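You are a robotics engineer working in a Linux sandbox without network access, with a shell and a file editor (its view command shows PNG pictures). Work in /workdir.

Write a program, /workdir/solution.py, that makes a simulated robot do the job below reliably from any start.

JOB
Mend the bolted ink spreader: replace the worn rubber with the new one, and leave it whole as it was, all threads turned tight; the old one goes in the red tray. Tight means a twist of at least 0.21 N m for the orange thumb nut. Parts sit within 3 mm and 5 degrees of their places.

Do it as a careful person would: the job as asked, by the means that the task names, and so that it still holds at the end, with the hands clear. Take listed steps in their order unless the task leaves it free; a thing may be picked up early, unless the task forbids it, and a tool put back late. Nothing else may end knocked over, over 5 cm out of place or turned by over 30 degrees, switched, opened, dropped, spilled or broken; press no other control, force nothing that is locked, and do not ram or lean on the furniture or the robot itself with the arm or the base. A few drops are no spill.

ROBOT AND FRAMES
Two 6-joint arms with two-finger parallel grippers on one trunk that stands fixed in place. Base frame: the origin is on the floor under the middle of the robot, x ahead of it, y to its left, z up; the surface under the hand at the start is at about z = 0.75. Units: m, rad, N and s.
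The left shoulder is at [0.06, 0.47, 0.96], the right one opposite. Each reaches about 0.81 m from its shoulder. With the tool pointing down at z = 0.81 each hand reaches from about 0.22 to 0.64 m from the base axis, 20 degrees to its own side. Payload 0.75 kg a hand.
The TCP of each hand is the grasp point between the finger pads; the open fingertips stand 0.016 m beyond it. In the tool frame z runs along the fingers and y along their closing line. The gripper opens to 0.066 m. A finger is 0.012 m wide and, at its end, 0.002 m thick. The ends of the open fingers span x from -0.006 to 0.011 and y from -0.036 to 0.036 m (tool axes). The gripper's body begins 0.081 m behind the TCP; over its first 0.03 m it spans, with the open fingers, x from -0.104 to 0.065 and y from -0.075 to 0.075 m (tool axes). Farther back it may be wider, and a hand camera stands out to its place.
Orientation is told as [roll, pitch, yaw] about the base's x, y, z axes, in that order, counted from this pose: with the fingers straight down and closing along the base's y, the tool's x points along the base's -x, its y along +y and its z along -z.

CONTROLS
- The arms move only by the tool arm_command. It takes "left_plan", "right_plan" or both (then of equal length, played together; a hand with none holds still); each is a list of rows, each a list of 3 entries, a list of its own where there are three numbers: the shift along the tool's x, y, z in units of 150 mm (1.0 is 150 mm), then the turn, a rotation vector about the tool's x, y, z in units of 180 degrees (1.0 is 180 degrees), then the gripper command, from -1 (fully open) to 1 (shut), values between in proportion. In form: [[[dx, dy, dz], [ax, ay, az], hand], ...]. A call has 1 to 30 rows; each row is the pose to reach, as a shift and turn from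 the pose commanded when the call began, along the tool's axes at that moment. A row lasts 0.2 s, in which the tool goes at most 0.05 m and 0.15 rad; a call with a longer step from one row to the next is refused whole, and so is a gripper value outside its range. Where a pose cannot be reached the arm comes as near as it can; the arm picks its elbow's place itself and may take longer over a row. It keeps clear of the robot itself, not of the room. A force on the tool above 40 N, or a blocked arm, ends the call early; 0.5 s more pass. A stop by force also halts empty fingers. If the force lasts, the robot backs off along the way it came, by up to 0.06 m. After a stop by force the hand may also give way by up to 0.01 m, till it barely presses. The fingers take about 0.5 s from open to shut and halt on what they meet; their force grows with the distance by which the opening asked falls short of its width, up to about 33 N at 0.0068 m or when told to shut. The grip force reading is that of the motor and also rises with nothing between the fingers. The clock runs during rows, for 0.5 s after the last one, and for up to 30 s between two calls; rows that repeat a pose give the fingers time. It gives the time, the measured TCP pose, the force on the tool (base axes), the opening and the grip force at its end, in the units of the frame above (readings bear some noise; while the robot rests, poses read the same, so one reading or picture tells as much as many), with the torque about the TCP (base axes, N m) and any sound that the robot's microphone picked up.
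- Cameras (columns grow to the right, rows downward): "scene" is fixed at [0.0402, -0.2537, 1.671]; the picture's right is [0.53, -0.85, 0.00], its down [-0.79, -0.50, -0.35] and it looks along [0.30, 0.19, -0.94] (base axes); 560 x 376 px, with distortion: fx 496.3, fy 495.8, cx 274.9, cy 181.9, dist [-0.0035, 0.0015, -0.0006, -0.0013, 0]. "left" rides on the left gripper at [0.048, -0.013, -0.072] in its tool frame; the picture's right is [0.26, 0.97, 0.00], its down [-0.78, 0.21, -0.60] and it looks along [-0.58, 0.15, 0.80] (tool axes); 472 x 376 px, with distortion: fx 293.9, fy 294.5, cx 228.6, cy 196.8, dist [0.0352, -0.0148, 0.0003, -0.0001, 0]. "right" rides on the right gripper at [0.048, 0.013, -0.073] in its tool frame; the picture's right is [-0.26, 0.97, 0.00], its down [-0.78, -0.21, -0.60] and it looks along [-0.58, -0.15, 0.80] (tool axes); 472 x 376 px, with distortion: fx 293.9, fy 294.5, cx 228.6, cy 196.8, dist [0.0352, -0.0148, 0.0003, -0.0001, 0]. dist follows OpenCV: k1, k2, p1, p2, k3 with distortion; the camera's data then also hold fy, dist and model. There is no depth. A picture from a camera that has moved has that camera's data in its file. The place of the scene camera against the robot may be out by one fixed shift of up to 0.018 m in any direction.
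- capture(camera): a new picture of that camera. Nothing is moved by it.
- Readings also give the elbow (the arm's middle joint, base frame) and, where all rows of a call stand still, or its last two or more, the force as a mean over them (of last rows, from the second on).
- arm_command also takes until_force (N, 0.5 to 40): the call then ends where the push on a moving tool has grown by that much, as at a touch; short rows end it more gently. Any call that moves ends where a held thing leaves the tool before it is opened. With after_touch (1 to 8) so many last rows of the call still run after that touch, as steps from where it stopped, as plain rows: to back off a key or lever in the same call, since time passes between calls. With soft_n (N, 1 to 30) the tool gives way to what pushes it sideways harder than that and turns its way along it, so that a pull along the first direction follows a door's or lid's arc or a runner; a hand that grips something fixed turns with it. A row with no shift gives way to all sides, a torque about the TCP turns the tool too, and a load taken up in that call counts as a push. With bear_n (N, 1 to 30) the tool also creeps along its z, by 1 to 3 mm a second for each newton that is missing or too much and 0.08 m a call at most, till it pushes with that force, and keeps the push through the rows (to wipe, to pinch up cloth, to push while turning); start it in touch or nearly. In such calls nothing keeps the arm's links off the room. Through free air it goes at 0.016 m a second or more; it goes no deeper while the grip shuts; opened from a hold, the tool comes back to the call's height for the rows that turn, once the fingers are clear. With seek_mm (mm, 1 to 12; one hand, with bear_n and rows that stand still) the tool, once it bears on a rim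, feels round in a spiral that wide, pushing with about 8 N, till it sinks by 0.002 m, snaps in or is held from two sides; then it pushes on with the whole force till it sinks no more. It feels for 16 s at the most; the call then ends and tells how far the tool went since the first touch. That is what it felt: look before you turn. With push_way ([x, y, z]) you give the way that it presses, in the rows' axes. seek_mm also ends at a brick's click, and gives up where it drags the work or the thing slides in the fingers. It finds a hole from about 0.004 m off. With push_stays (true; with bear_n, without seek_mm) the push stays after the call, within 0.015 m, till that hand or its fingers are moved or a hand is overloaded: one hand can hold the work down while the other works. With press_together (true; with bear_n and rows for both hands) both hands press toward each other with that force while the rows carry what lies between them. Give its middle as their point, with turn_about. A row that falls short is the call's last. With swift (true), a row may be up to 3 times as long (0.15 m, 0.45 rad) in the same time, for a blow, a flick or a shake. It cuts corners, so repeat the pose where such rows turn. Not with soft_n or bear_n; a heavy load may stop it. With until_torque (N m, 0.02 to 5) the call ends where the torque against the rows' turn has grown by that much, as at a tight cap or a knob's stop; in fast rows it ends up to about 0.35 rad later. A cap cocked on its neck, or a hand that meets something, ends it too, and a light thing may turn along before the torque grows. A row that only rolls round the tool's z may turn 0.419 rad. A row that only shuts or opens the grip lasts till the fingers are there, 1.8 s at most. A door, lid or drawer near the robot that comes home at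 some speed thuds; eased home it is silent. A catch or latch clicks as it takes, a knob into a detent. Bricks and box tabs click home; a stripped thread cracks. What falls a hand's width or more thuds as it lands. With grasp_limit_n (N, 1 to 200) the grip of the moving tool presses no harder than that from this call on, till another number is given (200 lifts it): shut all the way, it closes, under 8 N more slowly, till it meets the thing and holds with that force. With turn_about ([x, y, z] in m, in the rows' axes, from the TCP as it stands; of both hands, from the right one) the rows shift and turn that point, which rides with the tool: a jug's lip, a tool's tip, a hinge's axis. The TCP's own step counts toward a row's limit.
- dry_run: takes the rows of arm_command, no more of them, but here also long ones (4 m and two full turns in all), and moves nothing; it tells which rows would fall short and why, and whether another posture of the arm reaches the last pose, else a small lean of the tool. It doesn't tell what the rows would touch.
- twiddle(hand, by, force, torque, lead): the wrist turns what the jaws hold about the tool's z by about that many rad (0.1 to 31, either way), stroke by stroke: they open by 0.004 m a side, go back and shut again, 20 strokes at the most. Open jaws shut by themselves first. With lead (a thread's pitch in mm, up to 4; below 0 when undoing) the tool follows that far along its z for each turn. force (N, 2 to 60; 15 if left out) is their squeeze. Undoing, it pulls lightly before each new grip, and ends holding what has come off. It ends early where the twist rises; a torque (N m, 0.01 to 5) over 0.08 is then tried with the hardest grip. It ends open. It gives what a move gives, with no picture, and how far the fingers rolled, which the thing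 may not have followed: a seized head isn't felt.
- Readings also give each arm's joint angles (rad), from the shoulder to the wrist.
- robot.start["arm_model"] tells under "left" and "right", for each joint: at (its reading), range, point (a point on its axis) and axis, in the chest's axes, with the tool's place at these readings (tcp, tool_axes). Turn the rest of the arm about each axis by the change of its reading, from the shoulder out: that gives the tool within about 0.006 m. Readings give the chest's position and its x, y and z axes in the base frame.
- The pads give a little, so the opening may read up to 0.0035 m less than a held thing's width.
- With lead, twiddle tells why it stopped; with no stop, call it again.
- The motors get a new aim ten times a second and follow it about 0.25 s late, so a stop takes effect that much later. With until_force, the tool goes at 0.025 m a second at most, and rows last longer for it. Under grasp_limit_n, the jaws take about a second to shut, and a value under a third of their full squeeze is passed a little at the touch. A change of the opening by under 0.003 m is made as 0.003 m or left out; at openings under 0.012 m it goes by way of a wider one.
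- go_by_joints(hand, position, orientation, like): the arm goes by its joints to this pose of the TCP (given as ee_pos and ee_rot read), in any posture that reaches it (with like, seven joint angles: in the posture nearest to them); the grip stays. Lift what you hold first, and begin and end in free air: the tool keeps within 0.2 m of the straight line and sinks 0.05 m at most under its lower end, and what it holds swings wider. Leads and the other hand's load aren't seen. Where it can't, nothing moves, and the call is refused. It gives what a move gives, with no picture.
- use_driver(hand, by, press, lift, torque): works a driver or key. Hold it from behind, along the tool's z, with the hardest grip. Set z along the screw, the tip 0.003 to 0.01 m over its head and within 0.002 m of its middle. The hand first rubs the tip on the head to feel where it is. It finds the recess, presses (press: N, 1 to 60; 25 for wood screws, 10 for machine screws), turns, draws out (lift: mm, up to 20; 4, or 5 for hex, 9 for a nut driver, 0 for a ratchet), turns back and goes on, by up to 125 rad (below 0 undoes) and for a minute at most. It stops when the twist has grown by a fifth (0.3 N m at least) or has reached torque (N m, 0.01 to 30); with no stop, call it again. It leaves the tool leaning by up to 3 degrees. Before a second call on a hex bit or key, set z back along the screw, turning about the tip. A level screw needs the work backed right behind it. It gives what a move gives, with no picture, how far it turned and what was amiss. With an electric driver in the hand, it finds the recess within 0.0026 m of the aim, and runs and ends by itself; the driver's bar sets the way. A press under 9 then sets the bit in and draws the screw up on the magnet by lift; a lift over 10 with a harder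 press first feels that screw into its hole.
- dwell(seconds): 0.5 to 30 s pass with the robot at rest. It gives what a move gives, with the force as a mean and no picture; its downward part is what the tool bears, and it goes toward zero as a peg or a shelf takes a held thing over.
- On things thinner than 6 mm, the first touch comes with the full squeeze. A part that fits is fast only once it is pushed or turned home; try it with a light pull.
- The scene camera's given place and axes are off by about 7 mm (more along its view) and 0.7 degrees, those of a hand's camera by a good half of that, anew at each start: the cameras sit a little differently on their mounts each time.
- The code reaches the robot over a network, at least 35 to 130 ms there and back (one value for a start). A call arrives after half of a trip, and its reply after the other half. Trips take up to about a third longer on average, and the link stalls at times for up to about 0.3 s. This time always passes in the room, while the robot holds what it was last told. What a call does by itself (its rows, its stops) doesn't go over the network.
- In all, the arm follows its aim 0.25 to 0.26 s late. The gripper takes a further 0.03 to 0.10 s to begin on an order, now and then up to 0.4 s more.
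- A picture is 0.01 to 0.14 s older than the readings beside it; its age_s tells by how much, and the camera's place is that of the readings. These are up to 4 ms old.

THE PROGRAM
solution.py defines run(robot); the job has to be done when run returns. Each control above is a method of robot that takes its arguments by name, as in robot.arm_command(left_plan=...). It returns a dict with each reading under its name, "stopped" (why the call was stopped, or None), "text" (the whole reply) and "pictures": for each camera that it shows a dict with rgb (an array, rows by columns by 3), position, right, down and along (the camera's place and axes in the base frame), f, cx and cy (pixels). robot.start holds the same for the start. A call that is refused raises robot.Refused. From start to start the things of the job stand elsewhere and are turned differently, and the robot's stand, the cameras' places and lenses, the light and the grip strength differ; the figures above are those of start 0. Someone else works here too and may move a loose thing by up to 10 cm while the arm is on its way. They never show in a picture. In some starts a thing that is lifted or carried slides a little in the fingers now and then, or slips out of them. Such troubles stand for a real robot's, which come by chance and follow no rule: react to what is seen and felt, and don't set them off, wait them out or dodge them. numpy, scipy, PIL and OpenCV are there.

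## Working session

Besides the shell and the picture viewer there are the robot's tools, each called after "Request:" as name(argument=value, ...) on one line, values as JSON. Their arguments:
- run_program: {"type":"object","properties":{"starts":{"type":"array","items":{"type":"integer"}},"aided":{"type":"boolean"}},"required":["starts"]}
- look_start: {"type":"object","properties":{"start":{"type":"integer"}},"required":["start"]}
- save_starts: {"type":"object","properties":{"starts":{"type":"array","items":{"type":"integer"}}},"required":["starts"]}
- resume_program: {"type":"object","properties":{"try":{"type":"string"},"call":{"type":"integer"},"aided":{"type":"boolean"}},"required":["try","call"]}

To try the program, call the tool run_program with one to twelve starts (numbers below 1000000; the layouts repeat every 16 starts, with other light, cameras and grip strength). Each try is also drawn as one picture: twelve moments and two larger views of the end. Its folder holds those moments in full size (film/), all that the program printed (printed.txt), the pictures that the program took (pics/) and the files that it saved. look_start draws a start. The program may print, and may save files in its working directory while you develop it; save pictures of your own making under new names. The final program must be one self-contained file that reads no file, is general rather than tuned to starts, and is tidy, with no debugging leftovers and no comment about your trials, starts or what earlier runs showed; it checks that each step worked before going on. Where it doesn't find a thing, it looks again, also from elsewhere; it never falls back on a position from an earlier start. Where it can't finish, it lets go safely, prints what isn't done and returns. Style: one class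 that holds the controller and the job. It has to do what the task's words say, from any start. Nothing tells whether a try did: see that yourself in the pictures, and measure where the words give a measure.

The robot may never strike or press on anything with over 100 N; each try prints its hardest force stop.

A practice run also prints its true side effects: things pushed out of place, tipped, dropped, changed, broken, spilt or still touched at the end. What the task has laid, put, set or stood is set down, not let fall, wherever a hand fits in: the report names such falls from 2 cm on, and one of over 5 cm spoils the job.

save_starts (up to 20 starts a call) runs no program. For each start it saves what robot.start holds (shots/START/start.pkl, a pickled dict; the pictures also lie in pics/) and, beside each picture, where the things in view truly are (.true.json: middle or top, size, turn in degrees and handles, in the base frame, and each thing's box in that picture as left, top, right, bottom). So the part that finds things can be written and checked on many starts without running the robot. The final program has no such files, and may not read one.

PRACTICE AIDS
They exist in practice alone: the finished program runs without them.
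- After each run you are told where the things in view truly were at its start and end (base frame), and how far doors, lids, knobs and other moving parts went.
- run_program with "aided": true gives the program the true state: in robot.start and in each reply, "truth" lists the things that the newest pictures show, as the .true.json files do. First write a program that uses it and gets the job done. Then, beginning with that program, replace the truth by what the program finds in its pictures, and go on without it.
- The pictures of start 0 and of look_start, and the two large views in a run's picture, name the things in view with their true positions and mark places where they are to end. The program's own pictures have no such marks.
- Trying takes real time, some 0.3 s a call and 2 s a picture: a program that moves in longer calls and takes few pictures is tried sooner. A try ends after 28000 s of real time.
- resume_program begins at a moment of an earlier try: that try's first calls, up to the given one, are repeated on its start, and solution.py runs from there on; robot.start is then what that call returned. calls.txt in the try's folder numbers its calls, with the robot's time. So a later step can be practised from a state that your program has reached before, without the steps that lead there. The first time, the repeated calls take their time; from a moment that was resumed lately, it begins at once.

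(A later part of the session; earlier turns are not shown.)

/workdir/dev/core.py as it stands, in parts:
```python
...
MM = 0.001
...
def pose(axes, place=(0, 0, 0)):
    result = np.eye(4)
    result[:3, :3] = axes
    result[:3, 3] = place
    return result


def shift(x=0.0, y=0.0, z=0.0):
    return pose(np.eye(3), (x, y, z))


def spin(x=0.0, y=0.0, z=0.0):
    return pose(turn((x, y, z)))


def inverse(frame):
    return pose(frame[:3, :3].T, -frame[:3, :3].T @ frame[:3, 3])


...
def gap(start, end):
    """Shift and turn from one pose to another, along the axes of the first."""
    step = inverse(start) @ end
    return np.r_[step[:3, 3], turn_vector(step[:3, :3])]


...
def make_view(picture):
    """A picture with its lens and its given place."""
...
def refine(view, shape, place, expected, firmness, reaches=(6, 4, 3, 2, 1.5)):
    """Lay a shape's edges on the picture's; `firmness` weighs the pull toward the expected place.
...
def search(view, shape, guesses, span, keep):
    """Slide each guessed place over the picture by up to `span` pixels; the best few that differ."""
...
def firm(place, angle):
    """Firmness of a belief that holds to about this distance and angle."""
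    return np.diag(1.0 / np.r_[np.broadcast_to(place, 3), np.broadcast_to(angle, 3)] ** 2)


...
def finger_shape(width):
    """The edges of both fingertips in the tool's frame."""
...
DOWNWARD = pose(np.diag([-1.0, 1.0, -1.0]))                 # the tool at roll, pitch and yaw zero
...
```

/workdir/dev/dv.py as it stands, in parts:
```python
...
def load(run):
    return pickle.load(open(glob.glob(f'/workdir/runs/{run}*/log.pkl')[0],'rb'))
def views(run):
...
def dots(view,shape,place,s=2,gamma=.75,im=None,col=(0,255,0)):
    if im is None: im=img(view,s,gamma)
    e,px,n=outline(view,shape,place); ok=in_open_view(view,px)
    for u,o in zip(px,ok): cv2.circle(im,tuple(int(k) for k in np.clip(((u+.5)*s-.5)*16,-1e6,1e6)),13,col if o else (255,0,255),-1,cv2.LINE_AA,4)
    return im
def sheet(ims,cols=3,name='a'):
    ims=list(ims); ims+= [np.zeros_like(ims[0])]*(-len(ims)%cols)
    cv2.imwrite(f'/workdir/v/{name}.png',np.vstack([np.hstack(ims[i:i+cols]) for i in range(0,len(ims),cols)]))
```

```bash
cd /workdir; awk -F'[][ ]' '$2>=20 && $2<=104' runs/046_start204/dev.txt | grep -vE "^\[[0-9]+ [0-9]+s\] bear" | cut -c1-215
```

```text
[20 65s]   sight spreader 0.83 0.80 0.81 [ 3.57  0.3  -0.43] [ 0.11 -0.75 -0.08] err [3.13 0.2  0.27] tilt 0
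[20 65s] BEARINGS right offsets [  0.     9.71 -26.32 -42.91  30.04 -42.91] fingers 0.76 S [359.94 -61.62 746.89] -0.7
[20 65s] MARK s02
[22 70s] move [ 0.  0. 88.] r [-1.59 -3.05 -3.38 -5.73  9.71 -3.58] q6 0.96 F [-1.7 -2.8 -0.4] M [ 0.01 -0.11  0.05] w 44.1 0.2
[23 70s]   sight thumb nut 0.91 0.91 1.00 [ 1.92 -4.24 44.21] [0.35 0.01 5.79] err [ 1.93 -4.29  0.21] tilt 0
[24 72s] move [  3.   0. 131.] r [-0.89  0.85 -1.58  0.74  0.37  0.2 ] q6 0.96 F [ 0.8  1.5 -0.8] M [-0.08  0.03  0.  ] w 44.1 0.1
[25 72s]   sight spreader 0.95 0.91 0.91 [ 1.17 -4.4   0.32] [0.31 0.33 0.04] err [ 1.36 -4.56  0.44] tilt 0
[26 77s] move [ 12. -34. 131.] r [ 1.5   1.37  2.58  6.86 -5.75  2.62] q6 -0.93 F [ 0.8  0.7 -0.6] M [-0.04 -0.05  0.03] w 44.1 0.1
[27 77s]   sight spreader 0.92 0.89 0.92 [ 2.18  0.56 -0.23] [ 0.02  0.3  -0.03] err [ 2.35  0.54 -0.09] tilt 0
[28 79s] move [ 2. -4. 88.] r [-1.36  1.42  0.53 -1.68  0.81  2.19] q6 -0.87 F [1.  2.2 0.1] M [-0.06  0.12 -0.03] w 44.1 0.0
[29 79s]   sight thumb nut 0.86 0.86 1.00 [ 2.66  1.14 44.07] [-0.18 -0.03  5.56] err [2.65 1.17 0.07] tilt 0
[31 83s] roll 3.63 None r [ 1.   -4.12 87.52] q6 2.75 F [ 0.7  0.6 -0.1] M [ 0.05  0.02 -0.01] w 39.9 0.0
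[32 85s] move [ 3.  1. 66.] r [-0.79 -0.37  0.13 -3.07  2.59 -3.91] q6 2.76 F [-2.  -2.5 -0.8] M [ 0.12 -0.05 -0.04] w 39.9 0.0
[32 85s] settle x0 r [-0.79 -0.37  0.13 -3.07  2.59 -3.91] q6 2.76 F [-2.  -2.5 -0.8] M [ 0.12 -0.05 -0.04] w 39.9 0.0
[33 86s] shut r [ 0.71  1.68 66.31] q6 2.73 F [0.3 0.3 2.5] M [-0.14  0.39  0.34] w 26.2 32.8
[35 89s] arm_command {} STOP: stopped in row 6 (right hand): the arm was blocked (hand on something outside); the commanded pose is now the measured one | right joints allow a turn about the tool's z of: [1.396, -4.
[35 89s] TROUBLE the right arm was stopped: stopped in row 6 (right hand): the arm was blocked (hand on something outside); the commanded pose is now the measured one
[38 93s] move [ 1.  4. 86.] r [ 1.33  1.55 -2.26  4.69 -4.56  2.29] q6 1.59 F [ 3.   3.  -0.3] M [-0.05  0.07 -0.05] w 44.8 0.1
[39 95s] move [-23.  16. 175.] r [-1.15  1.26  1.36  0.45 -2.19  4.63] q6 1.55 F [1.7 2.2 0.1] M [ 0.   -0.01  0.01] w 44.8 0.1
[40 95s]   sight thumb nut 0.86 0.86 1.00 [  6.78 -12.36  44.88] [  1.6   -0.57 -18.57] err [ 5.67 -5.57  0.88] tilt 0
[40 95s] PLAN thumb nut -> bench ('right', array([ 0.,  0., 19.]), array([ 0.,  0., -1.]), array([-0.71,  0.71,  0.  ]))
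[41 98s] move [  2.  -4. 109.] r [-0.27 -1.38 -0.74 -3.16  1.95  0.06] q6 2.06 F [ 0.7  1.  -1.2] M [0.05 0.07 0.02] w 44.8 0.1
[42 98s]   sight thumb nut 0.93 0.93 1.00 [  5.5  -12.61  44.45] [  0.57   0.02 -19.43] err [ 4.49 -5.69  0.45] tilt 0
[44 101s] move [  5. -13.  77.] r [ 1.   -1.73  1.05  1.49  4.39 -7.95] q6 2.06 F [-0.3 -1.  -0.3] M [-0.06  0.07  0.02] w 44.8 0.1
[45 102s] settle x1 r [-0.88 -0.03 -0.9  -2.89  0.33  6.19] q6 2.06 F [-1.7 -1.3 -1.6] M [ 0.09 -0.03 -0.04] w 44.8 0.0
[46 104s] move [  5. -13.  63.] r [ 1.32  1.67  1.54  5.26 -2.98 -0.69] q6 2.06 F [ 1.6  2.1 -0.5] M [-0.04  0.1  -0.01] w 44.8 0.0
[47 105s] settle x1 r [ 0.13  0.41 -0.12  0.5  -1.41 -3.12] q6 2.07 F [ 0.6  1.7 -0.5] M [-0.01 -0.04  0.02] w 44.8 0.1
[48 105s]   sight thumb nut 0.91 0.91 1.00 [  5.58 -12.47  44.06] [  0.55   0.22 -19.71] err [ 4.6  -5.55  0.06] tilt 0
[49 108s] shut r [  7.69 -12.9   63.8 ] q6 2.06 F [ 2.1  1.4 -0.3] M [-0.13  0.12  0.01] w 26.6 13.3
[50 109s] move [  8. -13.  90.] r [ -3.55  -2.04  -6.35 -17.13   7.1    1.08] q6 2.07 F [ 2.1  2.9 -3.7] M [-0.15  0.17  0.01] w 26.6 12.9
[51 111s] move [  8. -13.  90.] r [-0.3   0.75 -2.14  2.06  8.13  1.65] q6 2.06 F [ 2.   3.7 -4.1] M [-0.06  0.08  0.02] w 26.6 12.7
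[52 111s]   held thumb nut 0.89 0.72 [ 1.17 -2.91 19.78] up [ -2.8   -1.72 -57.21] err [ 4.16 -5.6  -0.02] tilt 4
[53 113s] move [-96. -75.  88.] r [  1.69   0.8    3.16   4.84 -11.85   2.27] q6 2.55 F [ 0.8  2.  -3.6] M [-0.1   0.12  0.01] w 26.6 12.8
[54 113s]   held thumb nut 0.90 0.72 [ 1.28 -2.98 19.73] up [ -2.97  -1.39 -57.21] err [ 1.81 -1.07  0.16] tilt 1
[55 115s] move [-97. -75.  88.] r [-0.22  0.32  3.07  2.37 -2.32 -2.65] q6 2.56 F [ 0.6  2.  -4.5] M [-0.05  0.02  0.  ] w 26.6 12.6
[56 117s] move [-97. -75.  32.] r [-1.94  3.23 16.17 15.5  -9.18 -9.01] q6 2.57 F [-10.5 -12.5  28.2] M [ 0.04 -0.56 -0.13] w 27.3 14.7
[57 118s] arm_command {} STOP: stopped in row 2 (right hand): the force on the tool passed its limit at 50 N (the readings are from after the stop); the commanded pose is now the measured one | right joints allow a 
[57 118s] TROUBLE the right arm was stopped: stopped in row 2 (right hand): the force on the tool passed its limit at 50 N (the readings are from after the stop); the commanded pose is now the measured one
[59 122s] move [-99. -72.  90.] r [ -1.75  -2.7   -6.19 -10.02  10.04   3.51] q6 2.56 F [-0.4 -0.7 -3.9] M [-0.04  0.06  0.  ] w 24.1 13.5
[60 123s] move [-99. -72.  90.] r [-0.09 -0.02 -1.51 -4.79 -0.82 -8.88] q6 2.58 F [-0.6 -0.2 -5.8] M [ 0.12  0.03 -0.03] w 24.1 14.1
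[61 124s] move [-97. -75.  88.] r [-1.21 -0.65  1.   -0.25  0.88  6.3 ] q6 2.55 F [-1.  -1.1 -4.2] M [ 0.09 -0.04  0.06] w 24.1 13.6
[62 124s]   held thumb nut 0.89 0.68 [-1.37 -2.75 15.34] up [ -5.22  -2.57 -57.  ] err [ 2.19 -1.39  0.5 ] tilt 2
[63 126s] move [-97. -71.  85.] r [ 0.72  0.21  0.54  1.6  -2.81 -1.29] q6 2.41 F [-0.1 -1.2 -4.8] M [ 0.13  0.04 -0.01] w 24.1 13.7
[64 128s] move [-97. -71.  27.] r [  3.2    7.67  16.    30.4  -20.21  -9.9 ] q6 2.43 F [-5.8 -8.8 20.5] M [ 0.36 -0.53 -0.07] w 26.2 15.5
[65 129s] settle x1 r [  3.42   7.9   15.06  32.   -17.08  -3.55] q6 2.42 F [-5.8 -7.1 32.1] M [-0.05 -0.26 -0.17] w 26.6 16.8
[66 130s] arm_command {} STOP: stopped in row 3 (right hand): the force on the tool passed its limit at 52 N (the readings are from after the stop); the commanded pose is now the measured one | right joints allow a 
[66 130s] TROUBLE the right arm was stopped: stopped in row 3 (right hand): the force on the tool passed its limit at 52 N (the readings are from after the stop); the commanded pose is now the measured one
[68 134s] move [-94. -63.  87.] r [ -2.22  -3.07  -6.07 -13.83  10.2    4.5 ] q6 2.40 F [-0.3  0.6 -4.6] M [0.   0.06 0.  ] w 23.8 12.5
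[69 135s] move [-94. -63.  87.] r [ 0.05  0.22 -2.19 -2.59  2.27 -0.68] q6 2.41 F [-0.4  0.6 -4.4] M [ 0.06 -0.03 -0.02] w 23.8 13.1
[70 137s] move [-97. -71.  85.] r [ 1.07  2.1   2.42  5.87 -7.35 -1.45] q6 2.41 F [ 1.5  1.4 -4.2] M [0.04 0.   0.02] w 23.8 13.3
[71 137s]   held thumb nut 0.88 0.70 [-2.89 -2.74 13.17] up [ -4.68  -0.58 -57.11] err [ 2.8  -1.96  0.06] tilt 2
[72 138s] move [-98. -70.  84.] r [ 0.42 -0.6   0.42 -0.36 -0.78 -6.69] q6 2.43 F [ 1.2  4.  -4.2] M [-0.08  0.18  0.  ] w 23.8 13.4
[73 140s] move [-98. -70.  25.] r [  0.8    3.63  17.8   13.54 -12.61  -3.84] q6 2.45 F [ -7.  -10.7  28.1] M [-0.09 -0.03 -0.04] w 25.5 16.0
[74 141s] arm_command {} STOP: stopped in row 2 (right hand): the force on the tool passed its limit at 44 N (the readings are from after the stop); the commanded pose is now the measured one | right joints allow a 
[74 141s] TROUBLE the right arm was stopped: stopped in row 2 (right hand): the force on the tool passed its limit at 44 N (the readings are from after the stop); the commanded pose is now the measured one
[76 145s] move [-96. -64.  86.] r [ -1.2   -2.65  -6.35 -13.42   7.03   1.29] q6 2.42 F [ 1.4  1.5 -4.3] M [-0.14  0.11 -0.01] w 23.8 14.1
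[77 146s] move [-96. -64.  86.] r [-0.73 -0.57 -1.27 -0.76  2.11 -4.22] q6 2.43 F [-0.3  0.  -4.4] M [ 0.05 -0.02  0.01] w 23.8 14.8
[78 148s] move [-98. -70.  84.] r [ 0.57 -0.66  1.62 -0.15  1.96  0.08] q6 2.42 F [-2.6 -2.7 -3.1] M [0.09 0.01 0.03] w 23.8 14.6
[79 150s] move [-98. -70.  25.] r [  1.88   7.54  17.91  24.37 -16.98  -5.26] q6 2.45 F [-6.6 -8.6 20.9] M [ 0.19 -0.16 -0.03] w 25.5 15.7
[80 151s] arm_command {} STOP: stopped in row 2 (right hand): the force on the tool passed its limit at 52 N (the readings are from after the stop); the commanded pose is now the measured one | right joints allow a 
[80 151s] TROUBLE the right arm was stopped: stopped in row 2 (right hand): the force on the tool passed its limit at 52 N (the readings are from after the stop); the commanded pose is now the measured one
[82 154s] move [-96. -63.  86.] r [ -1.85  -2.78  -6.14 -13.81   7.32   3.69] q6 2.44 F [ 0.8  0.6 -3.4] M [-0.1   0.05 -0.01] w 23.8 13.5
[83 156s] move [-96. -63.  86.] r [-0.89 -0.8  -1.04 -1.03  2.31 -1.86] q6 2.44 F [-1.2 -0.4 -5.2] M [0.02 0.   0.05] w 23.8 13.8
[84 157s] move [-98. -70.  84.] r [ 0.7   0.51  1.28  1.08 -0.23 -3.6 ] q6 2.43 F [ 0.5  2.3 -4.5] M [-0.1   0.04  0.05] w 23.8 13.9
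[85 159s] move [-98. -70.  25.] r [  2.65   5.79  17.81  22.43 -17.45  -7.14] q6 2.45 F [ -6.9 -11.   27.2] M [-0.16  0.   -0.07] w 25.9 16.5
[86 160s] arm_command {} STOP: stopped in row 3 (right hand): the force on the tool passed its limit at 46 N (the readings are from after the stop); the commanded pose is now the measured one | right joints allow a 
[86 160s] TROUBLE the right arm was stopped: stopped in row 3 (right hand): the force on the tool passed its limit at 46 N (the readings are from after the stop); the commanded pose is now the measured one
[88 164s] move [-96. -64.  86.] r [ -1.37  -2.74  -6.74 -13.32   6.73  -2.09] q6 2.44 F [-1.  -0.4 -4.2] M [-0.04  0.03 -0.01] w 23.8 14.9
[89 165s] move [-96. -64.  86.] r [-0.79 -0.49 -0.63 -0.79  3.21  4.74] q6 2.43 F [-1.1 -1.1 -4. ] M [0.03 0.01 0.04] w 23.8 15.1
[90 166s] move [-98. -70.  84.] r [ 1.31 -0.03  1.91  2.38 -0.95  0.14] q6 2.42 F [-0.3 -0.4 -4.6] M [ 0.11 -0.01  0.01] w 23.8 15.3
[91 168s] move [-98. -70.  25.] r [  0.95   4.34  17.76  18.45 -14.32 -10.64] q6 2.46 F [ -7.7 -11.1  27.6] M [-0.07  0.06 -0.04] w 25.9 16.7
[92 169s] arm_command {} STOP: stopped in row 3 (right hand): the force on the tool passed its limit at 46 N (the readings are from after the stop); the commanded pose is now the measured one | right joints allow a 
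[92 169s] TROUBLE the right arm was stopped: stopped in row 3 (right hand): the force on the tool passed its limit at 46 N (the readings are from after the stop); the commanded pose is now the measured one
[94 173s] move [-96. -64.  86.] r [ -1.82  -3.57  -5.49 -17.29   8.74  -4.71] q6 2.44 F [ 1.9  1.1 -3.9] M [-0.13  0.13 -0.03] w 23.8 15.1
[95 175s] move [-98. -70.  84.] r [-1.09 -0.67 -0.26 -2.29 -1.16  0.45] q6 2.43 F [-1.3 -0.5 -4.6] M [ 0.08 -0.06  0.02] w 23.8 15.2
[96 177s] move [-98. -70.  25.] r [  3.47   5.53  17.66  23.51 -11.15 -10.82] q6 2.44 F [-5.9 -9.8 26.6] M [-0.15  0.02 -0.06] w 25.9 16.8
[97 178s] arm_command {} STOP: stopped in row 3 (right hand): the force on the tool passed its limit at 58 N (the readings are from after the stop); the commanded pose is now the measured one | right joints allow a 
[97 178s] TROUBLE the right arm was stopped: stopped in row 3 (right hand): the force on the tool passed its limit at 58 N (the readings are from after the stop); the commanded pose is now the measured one
[99 181s] move [-95. -65.  86.] r [ -1.77  -3.78  -5.78 -13.17   5.54  -6.02] q6 2.44 F [-0.9 -0.1 -3.8] M [-0.1   0.1  -0.02] w 25.9 16.3
[100 183s] move [-98. -70.  84.] r [ 0.13  0.14 -1.05 -0.58  1.72  5.31] q6 2.42 F [-0.9 -1.  -5.6] M [ 0.07 -0.02  0.02] w 25.9 16.5
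[101 185s] move [-98. -70.  25.] r [  0.43   5.91  17.8   20.07 -14.77 -12.02] q6 2.46 F [-7.6 -9.1 23.2] M [-0.01 -0.11 -0.04] w 25.5 17.2
[102 186s] arm_command {} STOP: stopped in row 3 (right hand): the force on the tool passed its limit at 47 N (the readings are from after the stop); the commanded pose is now the measured one | right joints allow a
[102 186s] TROUBLE the right arm was stopped: stopped in row 3 (right hand): the force on the tool passed its limit at 47 N (the readings are from after the stop); the commanded pose is now the measured one
[104 189s] move [-97. -63.  86.] r [ -0.94  -2.12  -6.87 -16.31   8.38  -2.02] q6 2.44 F [ 0.4  0.3 -4.7] M [ 0.02  0.04 -0.01] w 23.8 14.6
```

View /workdir/runs/046_start204/film.png

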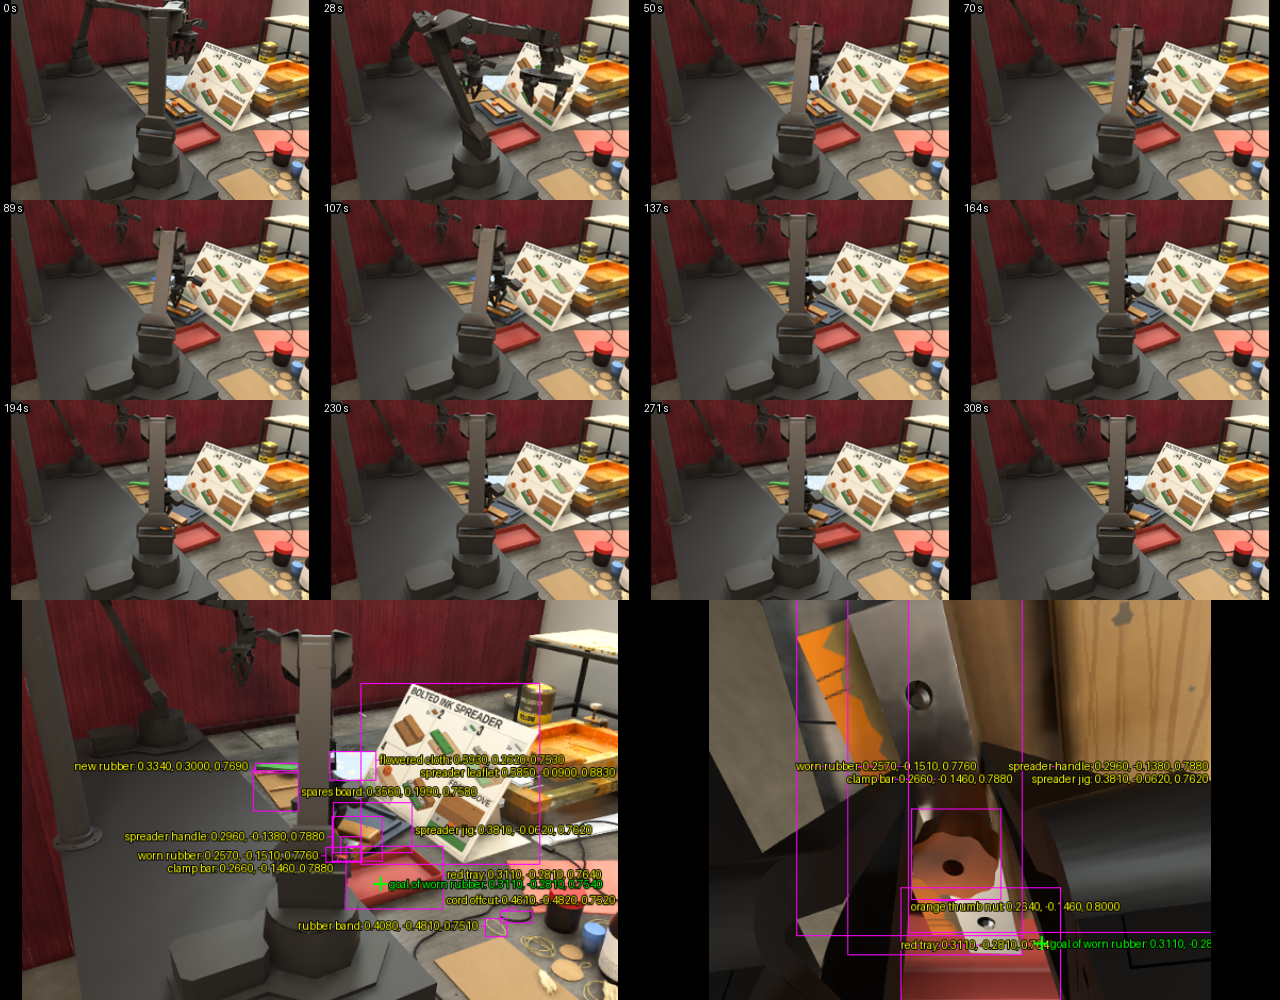

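```bash
cd /workdir/dev; cat > t59.py <<'EOF'
from dv import *
L=load('046_start204')
for n,c,k,r in L:
    if 32<=n<=40:
        T={t['name']:t for t in r.get('truth') or [] if 'centre' in t}
        print(n,c,len(k.get('right_plan',[])),'q',np.array(r['right_joint angles']),'F',np.array(r['right_contact_force']),'M',np.array(r['right_torque']),'w %.1f f %.1f'%(r['right_grip_width']*1000,r['right_grip_force']),np.array(r['right_ee_pos'])*1000)
        if c=='capture': print('   ',[(a,np.array(T[a]['centre'])*1000,T[a].get('yaw',T[a].get('turn')),T[a]['tilt']) for a in ('orange thumb nut','spreader handle','spreader jig') if a in T])
        if n==35: print(r['text'])
print(T['orange thumb nut'])
EOF
python3 t59.py; head -24 ../runs/046_start204/dev.txt | cut -c1-190; cd ../runs; for d in 04[2356]_*; do echo -n "$d "; grep -E "BEARINGS" $d/dev.txt | tail -1 | grep -oE "fingers [0-9.]+" | tr '\n' ' '; grep -m1 -E "\] shut" $d/dev.txt | grep -oE "M \[.*" | tr '\n' ' '; grep -m1 -E "roll -5.50" $d/dev.txt | grep -oE "q6 [-0-9.]+|M \[[^]]*\]" | tr '\n' ' '; echo; done
```

```text
32 arm_command 7 q [0.94 0.7  0.   1.35 0.04 1.08 2.76] F [-2.  -2.5 -0.8] M [ 0.12 -0.05 -0.04] w 39.9 f 0.0 [355.  -57.5 810.9]
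33 arm_command 3 q [0.94 0.7  0.   1.35 0.04 1.08 2.73] F [0.3 0.3 2.5] M [-0.14  0.39  0.34] w 26.2 f 32.8 [353.6 -56.5 811.2]
34 arm_command 3 q [0.94 0.7  0.   1.35 0.04 1.08 2.72] F [-2.7 -1.6  7.7] M [-0.05  0.26  0.34] w 26.2 f 33.2 [353.6 -56.4 811.1]
35 arm_command 14 q [0.91 0.71 0.   1.35 0.07 1.08 1.62] F [-2.4 -7.5  4.7] M [-0.15  0.08 -0.47] w 33.3 f 32.6 [361.6 -63.1 809.2]
clock: 89.0
left_ee_pos: [0.298, 0.4489, 0.9924]
left_ee_rot: [-0.002, 0.031, -0.498]
left_contact_force: [-0.5, -0.5, 1.2]
left_torque: [-0.05, 0.03, -0.01]
left_grip_width: 0.0661
left_grip_force: 0.0
left_joint angles: [0.096, -0.349, 0.0, 2.155, -0.01, 1.365, -0.4]
left_elbow: [0.0141, 0.474, 1.262]
right_ee_pos: [0.3616, -0.0631, 0.8092]
right_ee_rot: [-0.002, 0.059, -0.744]
right_contact_force: [-2.4, -7.5, 4.7]
right_torque: [-0.15, 0.08, -0.47]
right_grip_width: 0.0333
right_grip_force: 32.6
right_joint angles: [0.909, 0.71, 0.0, 1.347, 0.068, 1.084, 1.62]
right_elbow: [0.2081, -0.2799, 1.1489]
right joints allow a turn about the tool's z of: [1.396, -4.538]
chest position: [-0.0001, -0.0002, 0.96]
chest axes: [[1.0, 0.0, 0.0002], [0.0, 1.0, 0.0002], [-0.0002, -0.0002, 1.0]]
stops so far: 1
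stopped in row 6 (right hand): the arm was blocked (hand on something outside); the commanded pose is now the measured one
36 arm_command 3 q [0.91 0.71 0.   1.35 0.07 1.08 1.63] F [-4.1 -9.7  4.3] M [ 0.04 -0.03 -0.54] w 32.9 f 32.6 [361.5 -63.1 809.2]
37 arm_command 3 q [0.93 0.71 0.   1.35 0.07 1.07 1.59] F [-1.9 -2.4  0.7] M [-0.09  0.03  0.01] w 44.8 f 0.0 [353.9 -54.4 809.4]
38 arm_command 5 q [0.93 0.68 0.   1.33 0.07 1.11 1.59] F [ 3.   3.  -0.3] M [-0.05  0.07 -0.05] w 44.8 f 0.1 [354.6 -52.9 828.8]
39 arm_command 7 q [1.   0.56 0.   1.22 0.04 1.35 1.54] F [1.7 2.2 0.1] M [ 0.   -0.01  0.01] w 44.8 f 0.1 [328.  -40.2 920.5]
[0 0s] MARK s01
[1 15s] move [ -54. -395.  240.] r [-1.38 -0.01 -1.06 12.31 -1.3  -2.12] q6 -0.39 F [ 0.3  0.7 -0.7] M [-0.03 -0.09  0.02] w 66.1 0.0
[2 18s] move [-13.  24. 123.] l [-0.2  -1.02 -3.2   8.62 -1.21 -0.59] q6 0.01 F [-2.4  3.4 -0.5] M [-0.1  -0.06 -0.02] w 66.1 0.0
[3 18s]   sight spreader 0.95 0.87 1.00 [ 0.97 -3.72 -4.48] [ 2.77 -0.9   0.  ] err [ 0.44 -5.34 -3.74] tilt 0
[4 22s] move [ 63. 104. 131.] l [ 0.84  2.95 -2.2   2.19  6.65  4.83] q6 1.22 F [-0.4  1.  -0.4] M [0.13 0.03 0.01] w 66.1 0.1
[5 22s]   sight spreader 0.90 0.88 1.00 [ 1.45 -1.25  1.04] [-0.11  0.02  0.03] err [ 1.46 -1.17  1.33] tilt 0
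[6 28s] move [-117.    0.  131.] l [ -0.42  -2.59  -0.19  -6.07 -10.51  -6.84] q6 -1.24 F [ 1.5 -5.3 -0.8] M [ 0.1   0.04 -0.01] w 66.1 0.0
[7 28s]   sight spreader 0.88 0.81 0.81 [-0.55 -2.24 -0.47] [-0.16 -0.37 -0.09] err [-0.76 -2.2   0.03] tilt 0
[7 28s] BEARINGS left offsets [  0.   -19.21  20.47  31.4  -32.57  -4.28] fingers 0.96 S [353.23 -61.3  751.7 ] 0.7
[8 34s] move [-59. 501. 238.] l [ -1.91   3.07   1.17 -22.21   0.41   6.86] q6 0.40 F [ 0.2  0.4 -0.3] M [-0.04 -0.01  0.01] w 66.1 0.2
[9 38s] move [-12. -26. 131.] r [ -0.27  -2.69  -7.9  -22.35   4.66   5.16] q6 -0.09 F [-2.6 -3.6 -0.4] M [ 0.08 -0.1  -0.01] w 66.1 0.0
[10 38s]   sight spreader 0.87 0.78 0.87 [-3.08 -9.49 -5.43] [ 2.39  1.07 -2.05] err [ -2.51 -11.99  -5.76] tilt 0
[11 44s] move [-12.  26. 131.] r [ 0.42  1.98 -1.77 -1.66 -0.5  -0.51] q6 2.06 F [ 2.1  4.9 -0.3] M [-0.08  0.09 -0.02] w 66.1 0.1
[12 44s]   sight spreader 0.95 0.92 1.00 [-7.38 -3.82  0.69] [-0.43  0.64  0.01] err [-7.01 -3.56  0.63] tilt 0
[14 54s] move [  3.   0. 131.] r [-0.43 -1.32 -1.21 -3.22  3.44 -3.76] q6 -2.19 F [-0.3 -1.4 -1.9] M [ 0.13 -0.06 -0.02] w 66.1 0.0
[15 54s]   sight spreader 0.93 0.87 0.94 [-2.57  3.76 -0.32] [ 0.07 -0.29 -0.03] err [-2.74  3.7   0.13] tilt 0
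[16 57s] move [  63. -104.  131.] r [ 0.15  0.75  0.4   7.37 -3.34  1.78] q6 -1.38 F [ 1.4  1.6 -0.1] M [-0.08  0.02  0.  ] w 66.1 0.1
[17 57s]   sight spreader 0.87 0.81 1.00 [-8.26 -4.56 -0.77] [-0.44  0.22  0.11] err [-8.13 -4.24 -0.59] tilt 0
[19 65s] move [-117.    0.  131.] r [ 1.11  1.47  1.32  6.87 -4.44  1.11] q6 1.18 F [-0.8 -1.4 -0.6] M [ 0.12 -0.03 -0.01] w 66.1 0.3
[20 65s]   sight spreader 0.83 0.80 0.81 [ 3.57  0.3  -0.43] [ 0.11 -0.75 -0.08] err [3.13 0.2  0.27] tilt 0
[20 65s] BEARINGS right offsets [  0.     9.71 -26.32 -42.91  30.04 -42.91] fingers 0.76 S [359.94 -61.62 746.89] -0.7
[20 65s] MARK s02
[22 70s] move [ 0.  0. 88.] r [-1.59 -3.05 -3.38 -5.73  9.71 -3.58] q6 0.96 F [-1.7 -2.8 -0.4] M [ 0.01 -0.11  0.05] w 44.1 0.2
[23 70s]   sight thumb nut 0.91 0.91 1.00 [ 1.92 -4.24 44.21] [0.35 0.01 5.79] err [ 1.93 -4.29  0.21] tilt 0
042_start160 fingers 0.96 M [ 0.14 -0.12  0.03] w 25.2 32.7 q6 -2.76 M [-0.06 -0.21 -0.02] 
042_start161 fingers 0.95 M [-0.09  0.    0.03] w 26.5 32.8 q6 -2.74 M [ 0.16  0.12 -0.02] 
042_start162 fingers 0.99 M [ 0.14 -0.05  0.05] w 26.2 33.1 q6 -2.75 M [-0.02  0.04 -0.04] 
042_start163 fingers 0.96 M [ 0.19 -0.03  0.02] w 25.7 33.4 q6 -2.76 M [-0.12  0.04 -0.04] 
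042_start164 fingers 0.93 M [-0.08  0.05 -0.03] w 25.9 33.6 q6 -2.74 M [-0.25 -0.02 -0.01] 
042_start167 fingers 0.94 M [0.16 0.02 0.  ] w 25.2 32.8 q6 -2.75 M [ 0.04 -0.1  -0.01] 
042_start170 fingers 0.93 M [ 0.14 -0.13  0.02] w 25.4 33.0 q6 -2.75 M [-0.28  0.09  0.  ] 
042_start171 fingers 0.98 M [-0.01  0.01  0.02] w 24.8 32.9 q6 -2.74 M [-0.18  0.13 -0.02] 
042_start172 fingers 0.98 M [ 0.06 -0.04 -0.02] w 26.0 32.4 q6 -2.74 M [ 0.   -0.08 -0.04] 
042_start173 fingers 0.92 M [-0.16  0.    0.02] w 25.1 33.3 q6 -2.74 M [-0.3   0.18 -0.07] 
042_start174 fingers 0.93 M [-0.02  0.15  0.  ] w 25.2 32.7 q6 -2.75 M [-0.04 -0.13 -0.03] 
042_start175 fingers 0.95 M [ 0.09 -0.08  0.  ] w 25.6 32.8 q6 -2.75 M [-0.12  0.16  0.02] 
043_start135 fingers 0.92 M [0.03 0.07 0.01] w 25.2 32.4 q6 -2.75 M [ 0.23  0.14 -0.05] 
043_start151 fingers 0.95 M [0.14 0.2  0.  ] w 25.0 33.2 q6 -2.75 M [ 0.08  0.16 -0.03] 
043_start155 fingers 0.97 M [-0.1   0.23  0.01] w 24.9 33.5 q6 -2.74 M [ 0.03 -0.26 -0.06] 
043_start161 fingers 0.95 M [-0.07  0.02  0.  ] w 26.1 33.3 q6 -2.75 M [ 0.1   0.14 -0.05] 
043_start163 fingers 0.96 M [-0.04 -0.02 -0.02] w 25.7 32.7 q6 -2.75 M [-0.08  0.06 -0.04] 
043_start164 fingers 0.93 M [-0.02 -0.09  0.  ] w 25.9 32.9 q6 -2.74 M [-0.23  0.01 -0.03] 
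043_start167 fingers 0.94 M [0.12 0.02 0.01] w 25.2 32.6 q6 -2.74 M [ 0.22  0.   -0.03] 
043_start170 fingers 0.93 M [ 0.   -0.07  0.  ] w 25.3 32.9 q6 -2.75 M [-0.4   0.16 -0.06] 
043_start171 fingers 0.98 M [0.11 0.01 0.02] w 24.8 32.9 q6 -2.75 M [-0.21 -0.15 -0.01] 
043_start172 fingers 0.98 M [-0.07  0.14  0.  ] w 26.3 33.0 q6 -2.74 M [ 0.08 -0.11 -0.05] 
045_start188 fingers 0.94 M [-0.02  0.02 -0.04] w 26.3 32.9 q6 -2.75 M [-0.05  0.21 -0.02] 
045_start189 fingers 0.95 M [ 0.07 -0.09 -0.01] w 25.1 33.1 q6 -2.75 M [-0.09 -0.13 -0.01] 
045_start190 fingers 0.95 M [0.15 0.01 0.02] w 25.2 33.5 q6 -2.75 M [-0.15 -0.05 -0.05] 
045_start191 fingers 0.94 M [-0.2   0.05  0.  ] w 25.4 33.4 q6 -2.74 M [-0.22 -0.07  0.01] 
045_start192 fingers 0.95 M [-0.08  0.16 -0.03] w 25.2 32.8 q6 -2.75 M [-0.29  0.2  -0.06] 
045_start193 fingers 0.94 M [0.23 0.05 0.02] w 26.4 32.9 q6 -2.74 M [-0.06 -0.26  0.  ] 
045_start194 fingers 0.96 M [ 0.11  0.1  -0.02] w 26.6 32.6 q6 -2.74 M [-0.01  0.04 -0.01] 
045_start195 fingers 0.95 M [-0.12 -0.01  0.  ] w 25.7 33.4 q6 -2.75 M [ 0.06 -0.05 -0.05] 
045_start196 fingers 0.96 M [-0.01 -0.08 -0.02] w 26.0 33.4 q6 -2.74 M [-0.21  0.06 -0.01] 
045_start197 fingers 0.92 M [-0.05  0.18  0.  ] w 25.0 32.7 q6 -2.74 M [ 0.03 -0.29 -0.09] 
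045_start198 fingers 0.97 M [ 0.02 -0.05  0.01] w 26.3 32.5 q6 -2.74 M [ 0.08 -0.07 -0.03] 
045_start199 fingers 0.97 M [-0.11 -0.02  0.01] w 25.2 32.3 q6 -2.75 M [-0.22 -0.23  0.  ] 
046_start188 fingers 0.94 M [ 0.12  0.01 -0.04] w 26.3 33.3 q6 -2.75 M [-0.01 -0.23  0.01] 
046_start189 fingers 0.95 M [-0.15 -0.02 -0.01] w 25.1 32.8 q6 -2.75 M [-0.05 -0.11 -0.09] 
046_start193 fingers 0.94 M [-0.09 -0.11  0.  ] w 26.1 33.2 q6 -2.75 M [-0.15 -0.06 -0.01] 
046_start194 fingers 0.96 M [0.13 0.1  0.03] w 26.2 33.4 q6 -2.74 M [-0.12 -0.14 -0.01] 
046_start196 fingers 0.96 M [ 0.01 -0.02  0.02] w 26.0 32.5 q6 -2.74 M [-0.18  0.1  -0.02] 
046_start200 fingers 0.95 M [ 0.09  0.13 -0.01] w 25.1 32.8 q6 -2.74 M [-0.05 -0.11  0.  ] 
046_start201 fingers 0.97 M [0.11 0.01 0.  ] w 24.8 32.6 q6 -2.74 M [-0.07 -0.27 -0.06] 
046_start202 fingers 0.93 M [0.01 0.03 0.  ] w 25.3 33.4 q6 -2.75 M [-0.19  0.   -0.02] 
046_start203 fingers 0.94 M [ 0.07 -0.02  0.  ] w 24.8 32.4 q6 -2.75 M [-0.05 -0.21 -0.03] 
046_start204 fingers 0.76 M [-0.14  0.39  0.34] w 26.2 32.8 
046_start205 fingers 0.93 M [-0.08  0.16  0.03] w 25.2 33.4 q6 -2.74 M [-0.28  0.06 -0.05] 
046_start206 fingers 0.96 M [-0.02  0.04 -0.02] w 25.1 34.1 q6 -2.75 M [-0.03 -0.2  -0.06] Traceback (most recent call last):
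  File "/workdir/dev/t59.py", line 6, in <module>
    print(n,c,len(k.get('right_plan',[])),'q',np.array(r['right_joint angles']),'F',np.array(r['right_contact_force']),'M',np.array(r['right_torque']),'w %.1f f %.1f'%(r['right_grip_width']*1000,r['right_grip_force']),np.array(r['right_ee_pos'])*1000)
                                                       ~^^^^^^^^^^^^^^^^^^^^^^
KeyError: 'right_joint angles'
```

```bash
cd /workdir/dev; cat > t60.py <<'EOF'
from dv import *
from scipy.spatial.transform import Rotation
L=load('046_start204'); V=views('046_start204'); ims=[]
R={}; RD={}
for n,c,k,r in L:
    R.update(r); RD[n]=dict(R)
for n,v in V.items():
    if v.side=='right' and n<45:
        r=RD[n]; axes=Rotation.from_euler("xyz", r['right_ee_rot']).as_matrix(); T=pose(axes@DOWNWARD[:3,:3], r['right_ee_pos'])
        given=inverse(v.given)@T; shape=finger_shape(v.width); v.covered[:]=0
        gs=search(v,shape,[shift(z=d*MM)@given for d in (-6,0,6)],40,5)
        fs=[refine(v,shape,g,given,firm(4*MM,.005)) for g in gs]
        print(n,'w %.0f'%(v.width*1000),'used',gap(given,inverse(v.mount))*1000,' | '.join('%.2f %s'%(f.match,gap(given,f.place)[:3]*1000) for f in fs))
        im=dots(v,shape,inverse(v.mount),s=1.5,gamma=.5); im=dots(v,shape,given,s=1.5,im=im,col=(0,0,255)); ims.append(im)
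sheet(ims[:6],3)
EOF
python3 t60.py
```

```text
10 w 66 used [-5.09 -0.    3.57 -7.16 -0.37 22.2 ] 0.76 [-5.09 -0.    3.57] | 0.62 [-2.47 -5.2  -2.46] | 0.71 [-0.54 -2.52 -8.86] | 0.63 [-5.12 -0.49  1.49]
12 w 66 used [-5.52  0.32  3.53 -7.86 -1.77 23.39] 0.68 [-2.78 -4.92 -2.88] | 0.68 [-6.11 -3.51  5.82] | 0.74 [-0.94 -2.22 -8.97] | 0.61 [-5.59 -0.24  1.34]
15 w 66 used [-5.25  1.05  3.61 -3.33 -8.86 23.48] 0.60 [-2.62 -4.07 -2.25] | 0.65 [-4.69 -3.26  2.98] | 0.71 [-5.16  1.04  3.54] | 0.63 [-0.63 -1.49 -8.91] | 0.58 [-5.2   0.53  1.37]
17 w 66 used [ -4.94   0.44   4.17   2.57 -12.33  26.45] 0.70 [-4.41  0.04  4.72] | 0.58 [-1.98 -4.78 -2.74] | 0.73 [-0.16 -2.04 -8.73] | 0.62 [-5.53 -3.3   6.57] | 0.47 [-2.1   1.99 -0.41]
20 w 66 used [-5.46  0.43  3.79 -1.2  -8.27 25.86] 0.66 [-2.61 -4.8  -2.8 ] | 0.74 [-0.74 -2.07 -9.01] | 0.71 [-5.35  0.43  3.62] | 0.61 [-5.38 -0.07  1.33]
23 w 44 used [ -5.19   0.51   3.79  -2.98 -10.1   25.03] 0.67 [-1.56 -3.25 -6.46] | 0.66 [-5.1  -0.48  4.54] | 0.65 [-1.28 -3.37 -3.45] | 0.47 [-5.93 -0.22 -8.43]
25 w 44 used [ -5.65   0.42   3.81  -1.21 -10.72  24.81] 0.63 [-5.36 -0.69  4.83] | 0.62 [-1.7  -3.44 -3.39] | 0.62 [-1.7  -3.44 -3.39] | 0.46 [-2.15  1.43 -2.23] | 0.46 [-0.17  2.85 -6.75]
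27 w 44 used [ -4.87   0.5    3.84  -1.11 -10.87  24.66] 0.71 [-4.79 -0.48  4.35] | 0.62 [-0.97 -3.4  -3.17] | 0.63 [-0.98 -3.4  -3.18] | 0.43 [-0.16  2.35 -4.98]
29 w 44 used [ -5.14   0.42   3.8   -1.58 -10.15  25.44] 0.69 [-5.06 -0.57  4.43] | 0.59 [-1.14 -3.5  -3.44] | 0.59 [-1.14 -3.5  -3.44] | 0.41 [-0.56  2.16 -4.7 ]
40 w 45 used [ -5.63   0.42   4.03  -0.97 -10.59  25.91] 0.64 [-1.59 -3.46 -3.41] | 0.66 [-5.35 -0.52  4.46] | 0.64 [-1.59 -3.46 -3.42] | 0.58 [-5.35 -0.66  2.26]
42 w 45 used [-5.28  0.57  3.97 -1.36 -9.44 25.32] 0.66 [-1.28 -3.33 -3.31] | 0.69 [-5.12 -0.33  4.44] | 0.66 [-1.28 -3.33 -3.31] | 0.69 [-5.12 -0.33  4.44]
```

View /workdir/v/a.png

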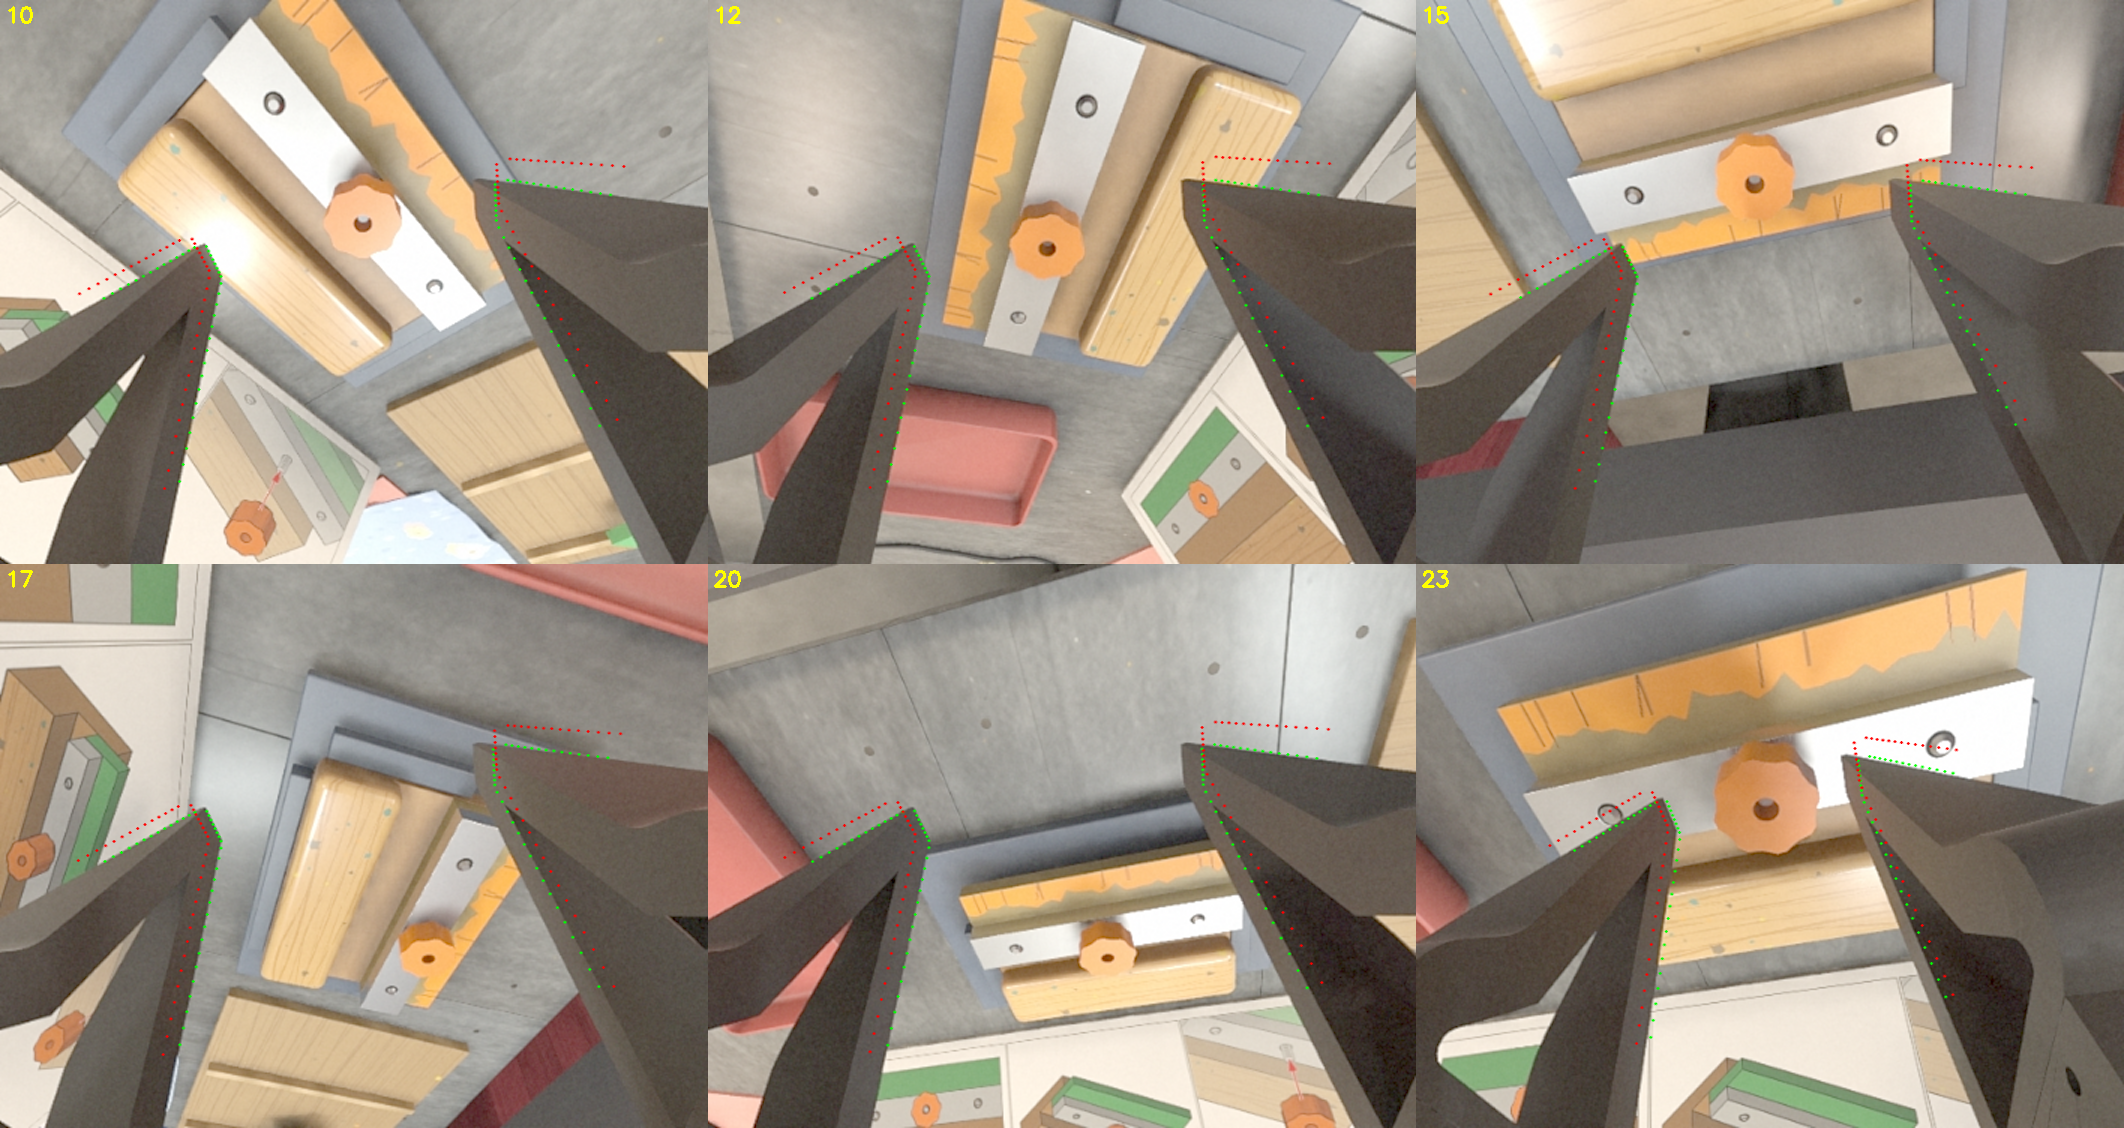

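```bash
cd /workdir/dev; cat > t61.py <<'EOF'
from dv import *
import json, PIL.Image, time
from scipy.spatial.transform import Rotation
def first(run,side):
    p=f'{run}/pics/000_{side}.json'; d=json.load(open(p)); d['rgb']=np.array(PIL.Image.open(p[:-4]+'png').convert('RGB')); v=make_view(d); v.rgb=d['rgb']; return v
L=load('046_start204'); V=views('046_start204'); ims=[]
R={}; RD={}
for n,c,k,r in L:
    R.update(r); RD[n]=dict(R)
for n,v in V.items():
    if v.side=='right' and n<24:
        r=RD[n]; axes=Rotation.from_euler("xyz", r['right_ee_rot']).as_matrix(); T=pose(axes@DOWNWARD[:3,:3], r['right_ee_pos'])
        given=inverse(v.given)@T; shape=finger_shape(v.width); v.covered[:]=0; t=time.time()
        gs=search(v,shape,[shift(z=d*MM)@spin(z=a)@given for d in range(-15,16,3) for a in (-.06,-.03,0,.03,.06)],50,12)
        fs=sorted([refine(v,shape,g,given,firm(8*MM,.03)) for g in gs],key=lambda f:-f.match)[:2]
        print(n,'%.1fs'%(time.time()-t),' | '.join('%.2f %s cam %s'%(f.match,gap(given,f.place)*1000,gap(inverse(given),inverse(f.place))*1000) for f in fs))
        ims.append(dots(v,shape,fs[0].place,s=1.5,gamma=.5))
sheet(ims[:3],3)
print(inverse(given)[:3,3]*1000)
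EOF
python3 t61.py
```

```text
10 0.2s 0.95 [-7.44 -3.05 10.6  -3.42 -6.98  3.92] cam [  1.25   0.5  -13.24   5.88  -1.73  -6.18] | 0.95 [-7.44 -3.06 10.6  -3.42 -6.96  3.92] cam [  1.25   0.49 -13.24   5.86  -1.73  -6.18]
12 0.1s 0.98 [-7.93 -2.68 10.67 -3.38 -8.78  6.56] cam [  0.65   0.42 -13.52   7.63  -0.51  -8.55] | 0.98 [-7.93 -2.68 10.67 -3.38 -8.8   6.55] cam [  0.65   0.42 -13.52   7.64  -0.51  -8.55]
15 0.1s 0.97 [-7.51 -1.98 10.55 -2.85 -7.55  4.42] cam [  0.14   0.69 -13.08   6.57  -1.11  -6.34] | 0.78 [-5.33  1.3   3.75  5.23 -9.14 33.02] cam [ -4.56  -0.64  -5.8   10.14  21.89 -24.89]
17 0.1s 0.89 [-7.12 -2.57 10.83 -1.35 -7.09  6.48] cam [  0.54   1.06 -13.17   6.5    1.37  -7.06] | 0.89 [-7.12 -2.57 10.83 -1.37 -7.07  6.47] cam [  0.55   1.06 -13.17   6.48   1.36  -7.07]
20 0.1s 0.91 [-7.73 -2.58 10.65 -2.91 -8.31  6.49] cam [  0.55   0.55 -13.37   7.28  -0.08  -8.16] | 0.91 [-7.73 -2.58 10.65 -2.94 -8.32  6.47] cam [  0.56   0.55 -13.37   7.29  -0.11  -8.16]
23 0.1s 0.97 [-7.53 -2.46 10.69 -3.79 -8.53  6.93] cam [  0.55   0.73 -13.27   7.29  -0.56  -9.04] | 0.83 [ -0.84  -3.81  -6.19 -23.52 -14.65 -47.37] cam [  7.51  -4.34   4.17   8.13 -49.5   22.25]
[ 46.54  12.19 -70.31]
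```

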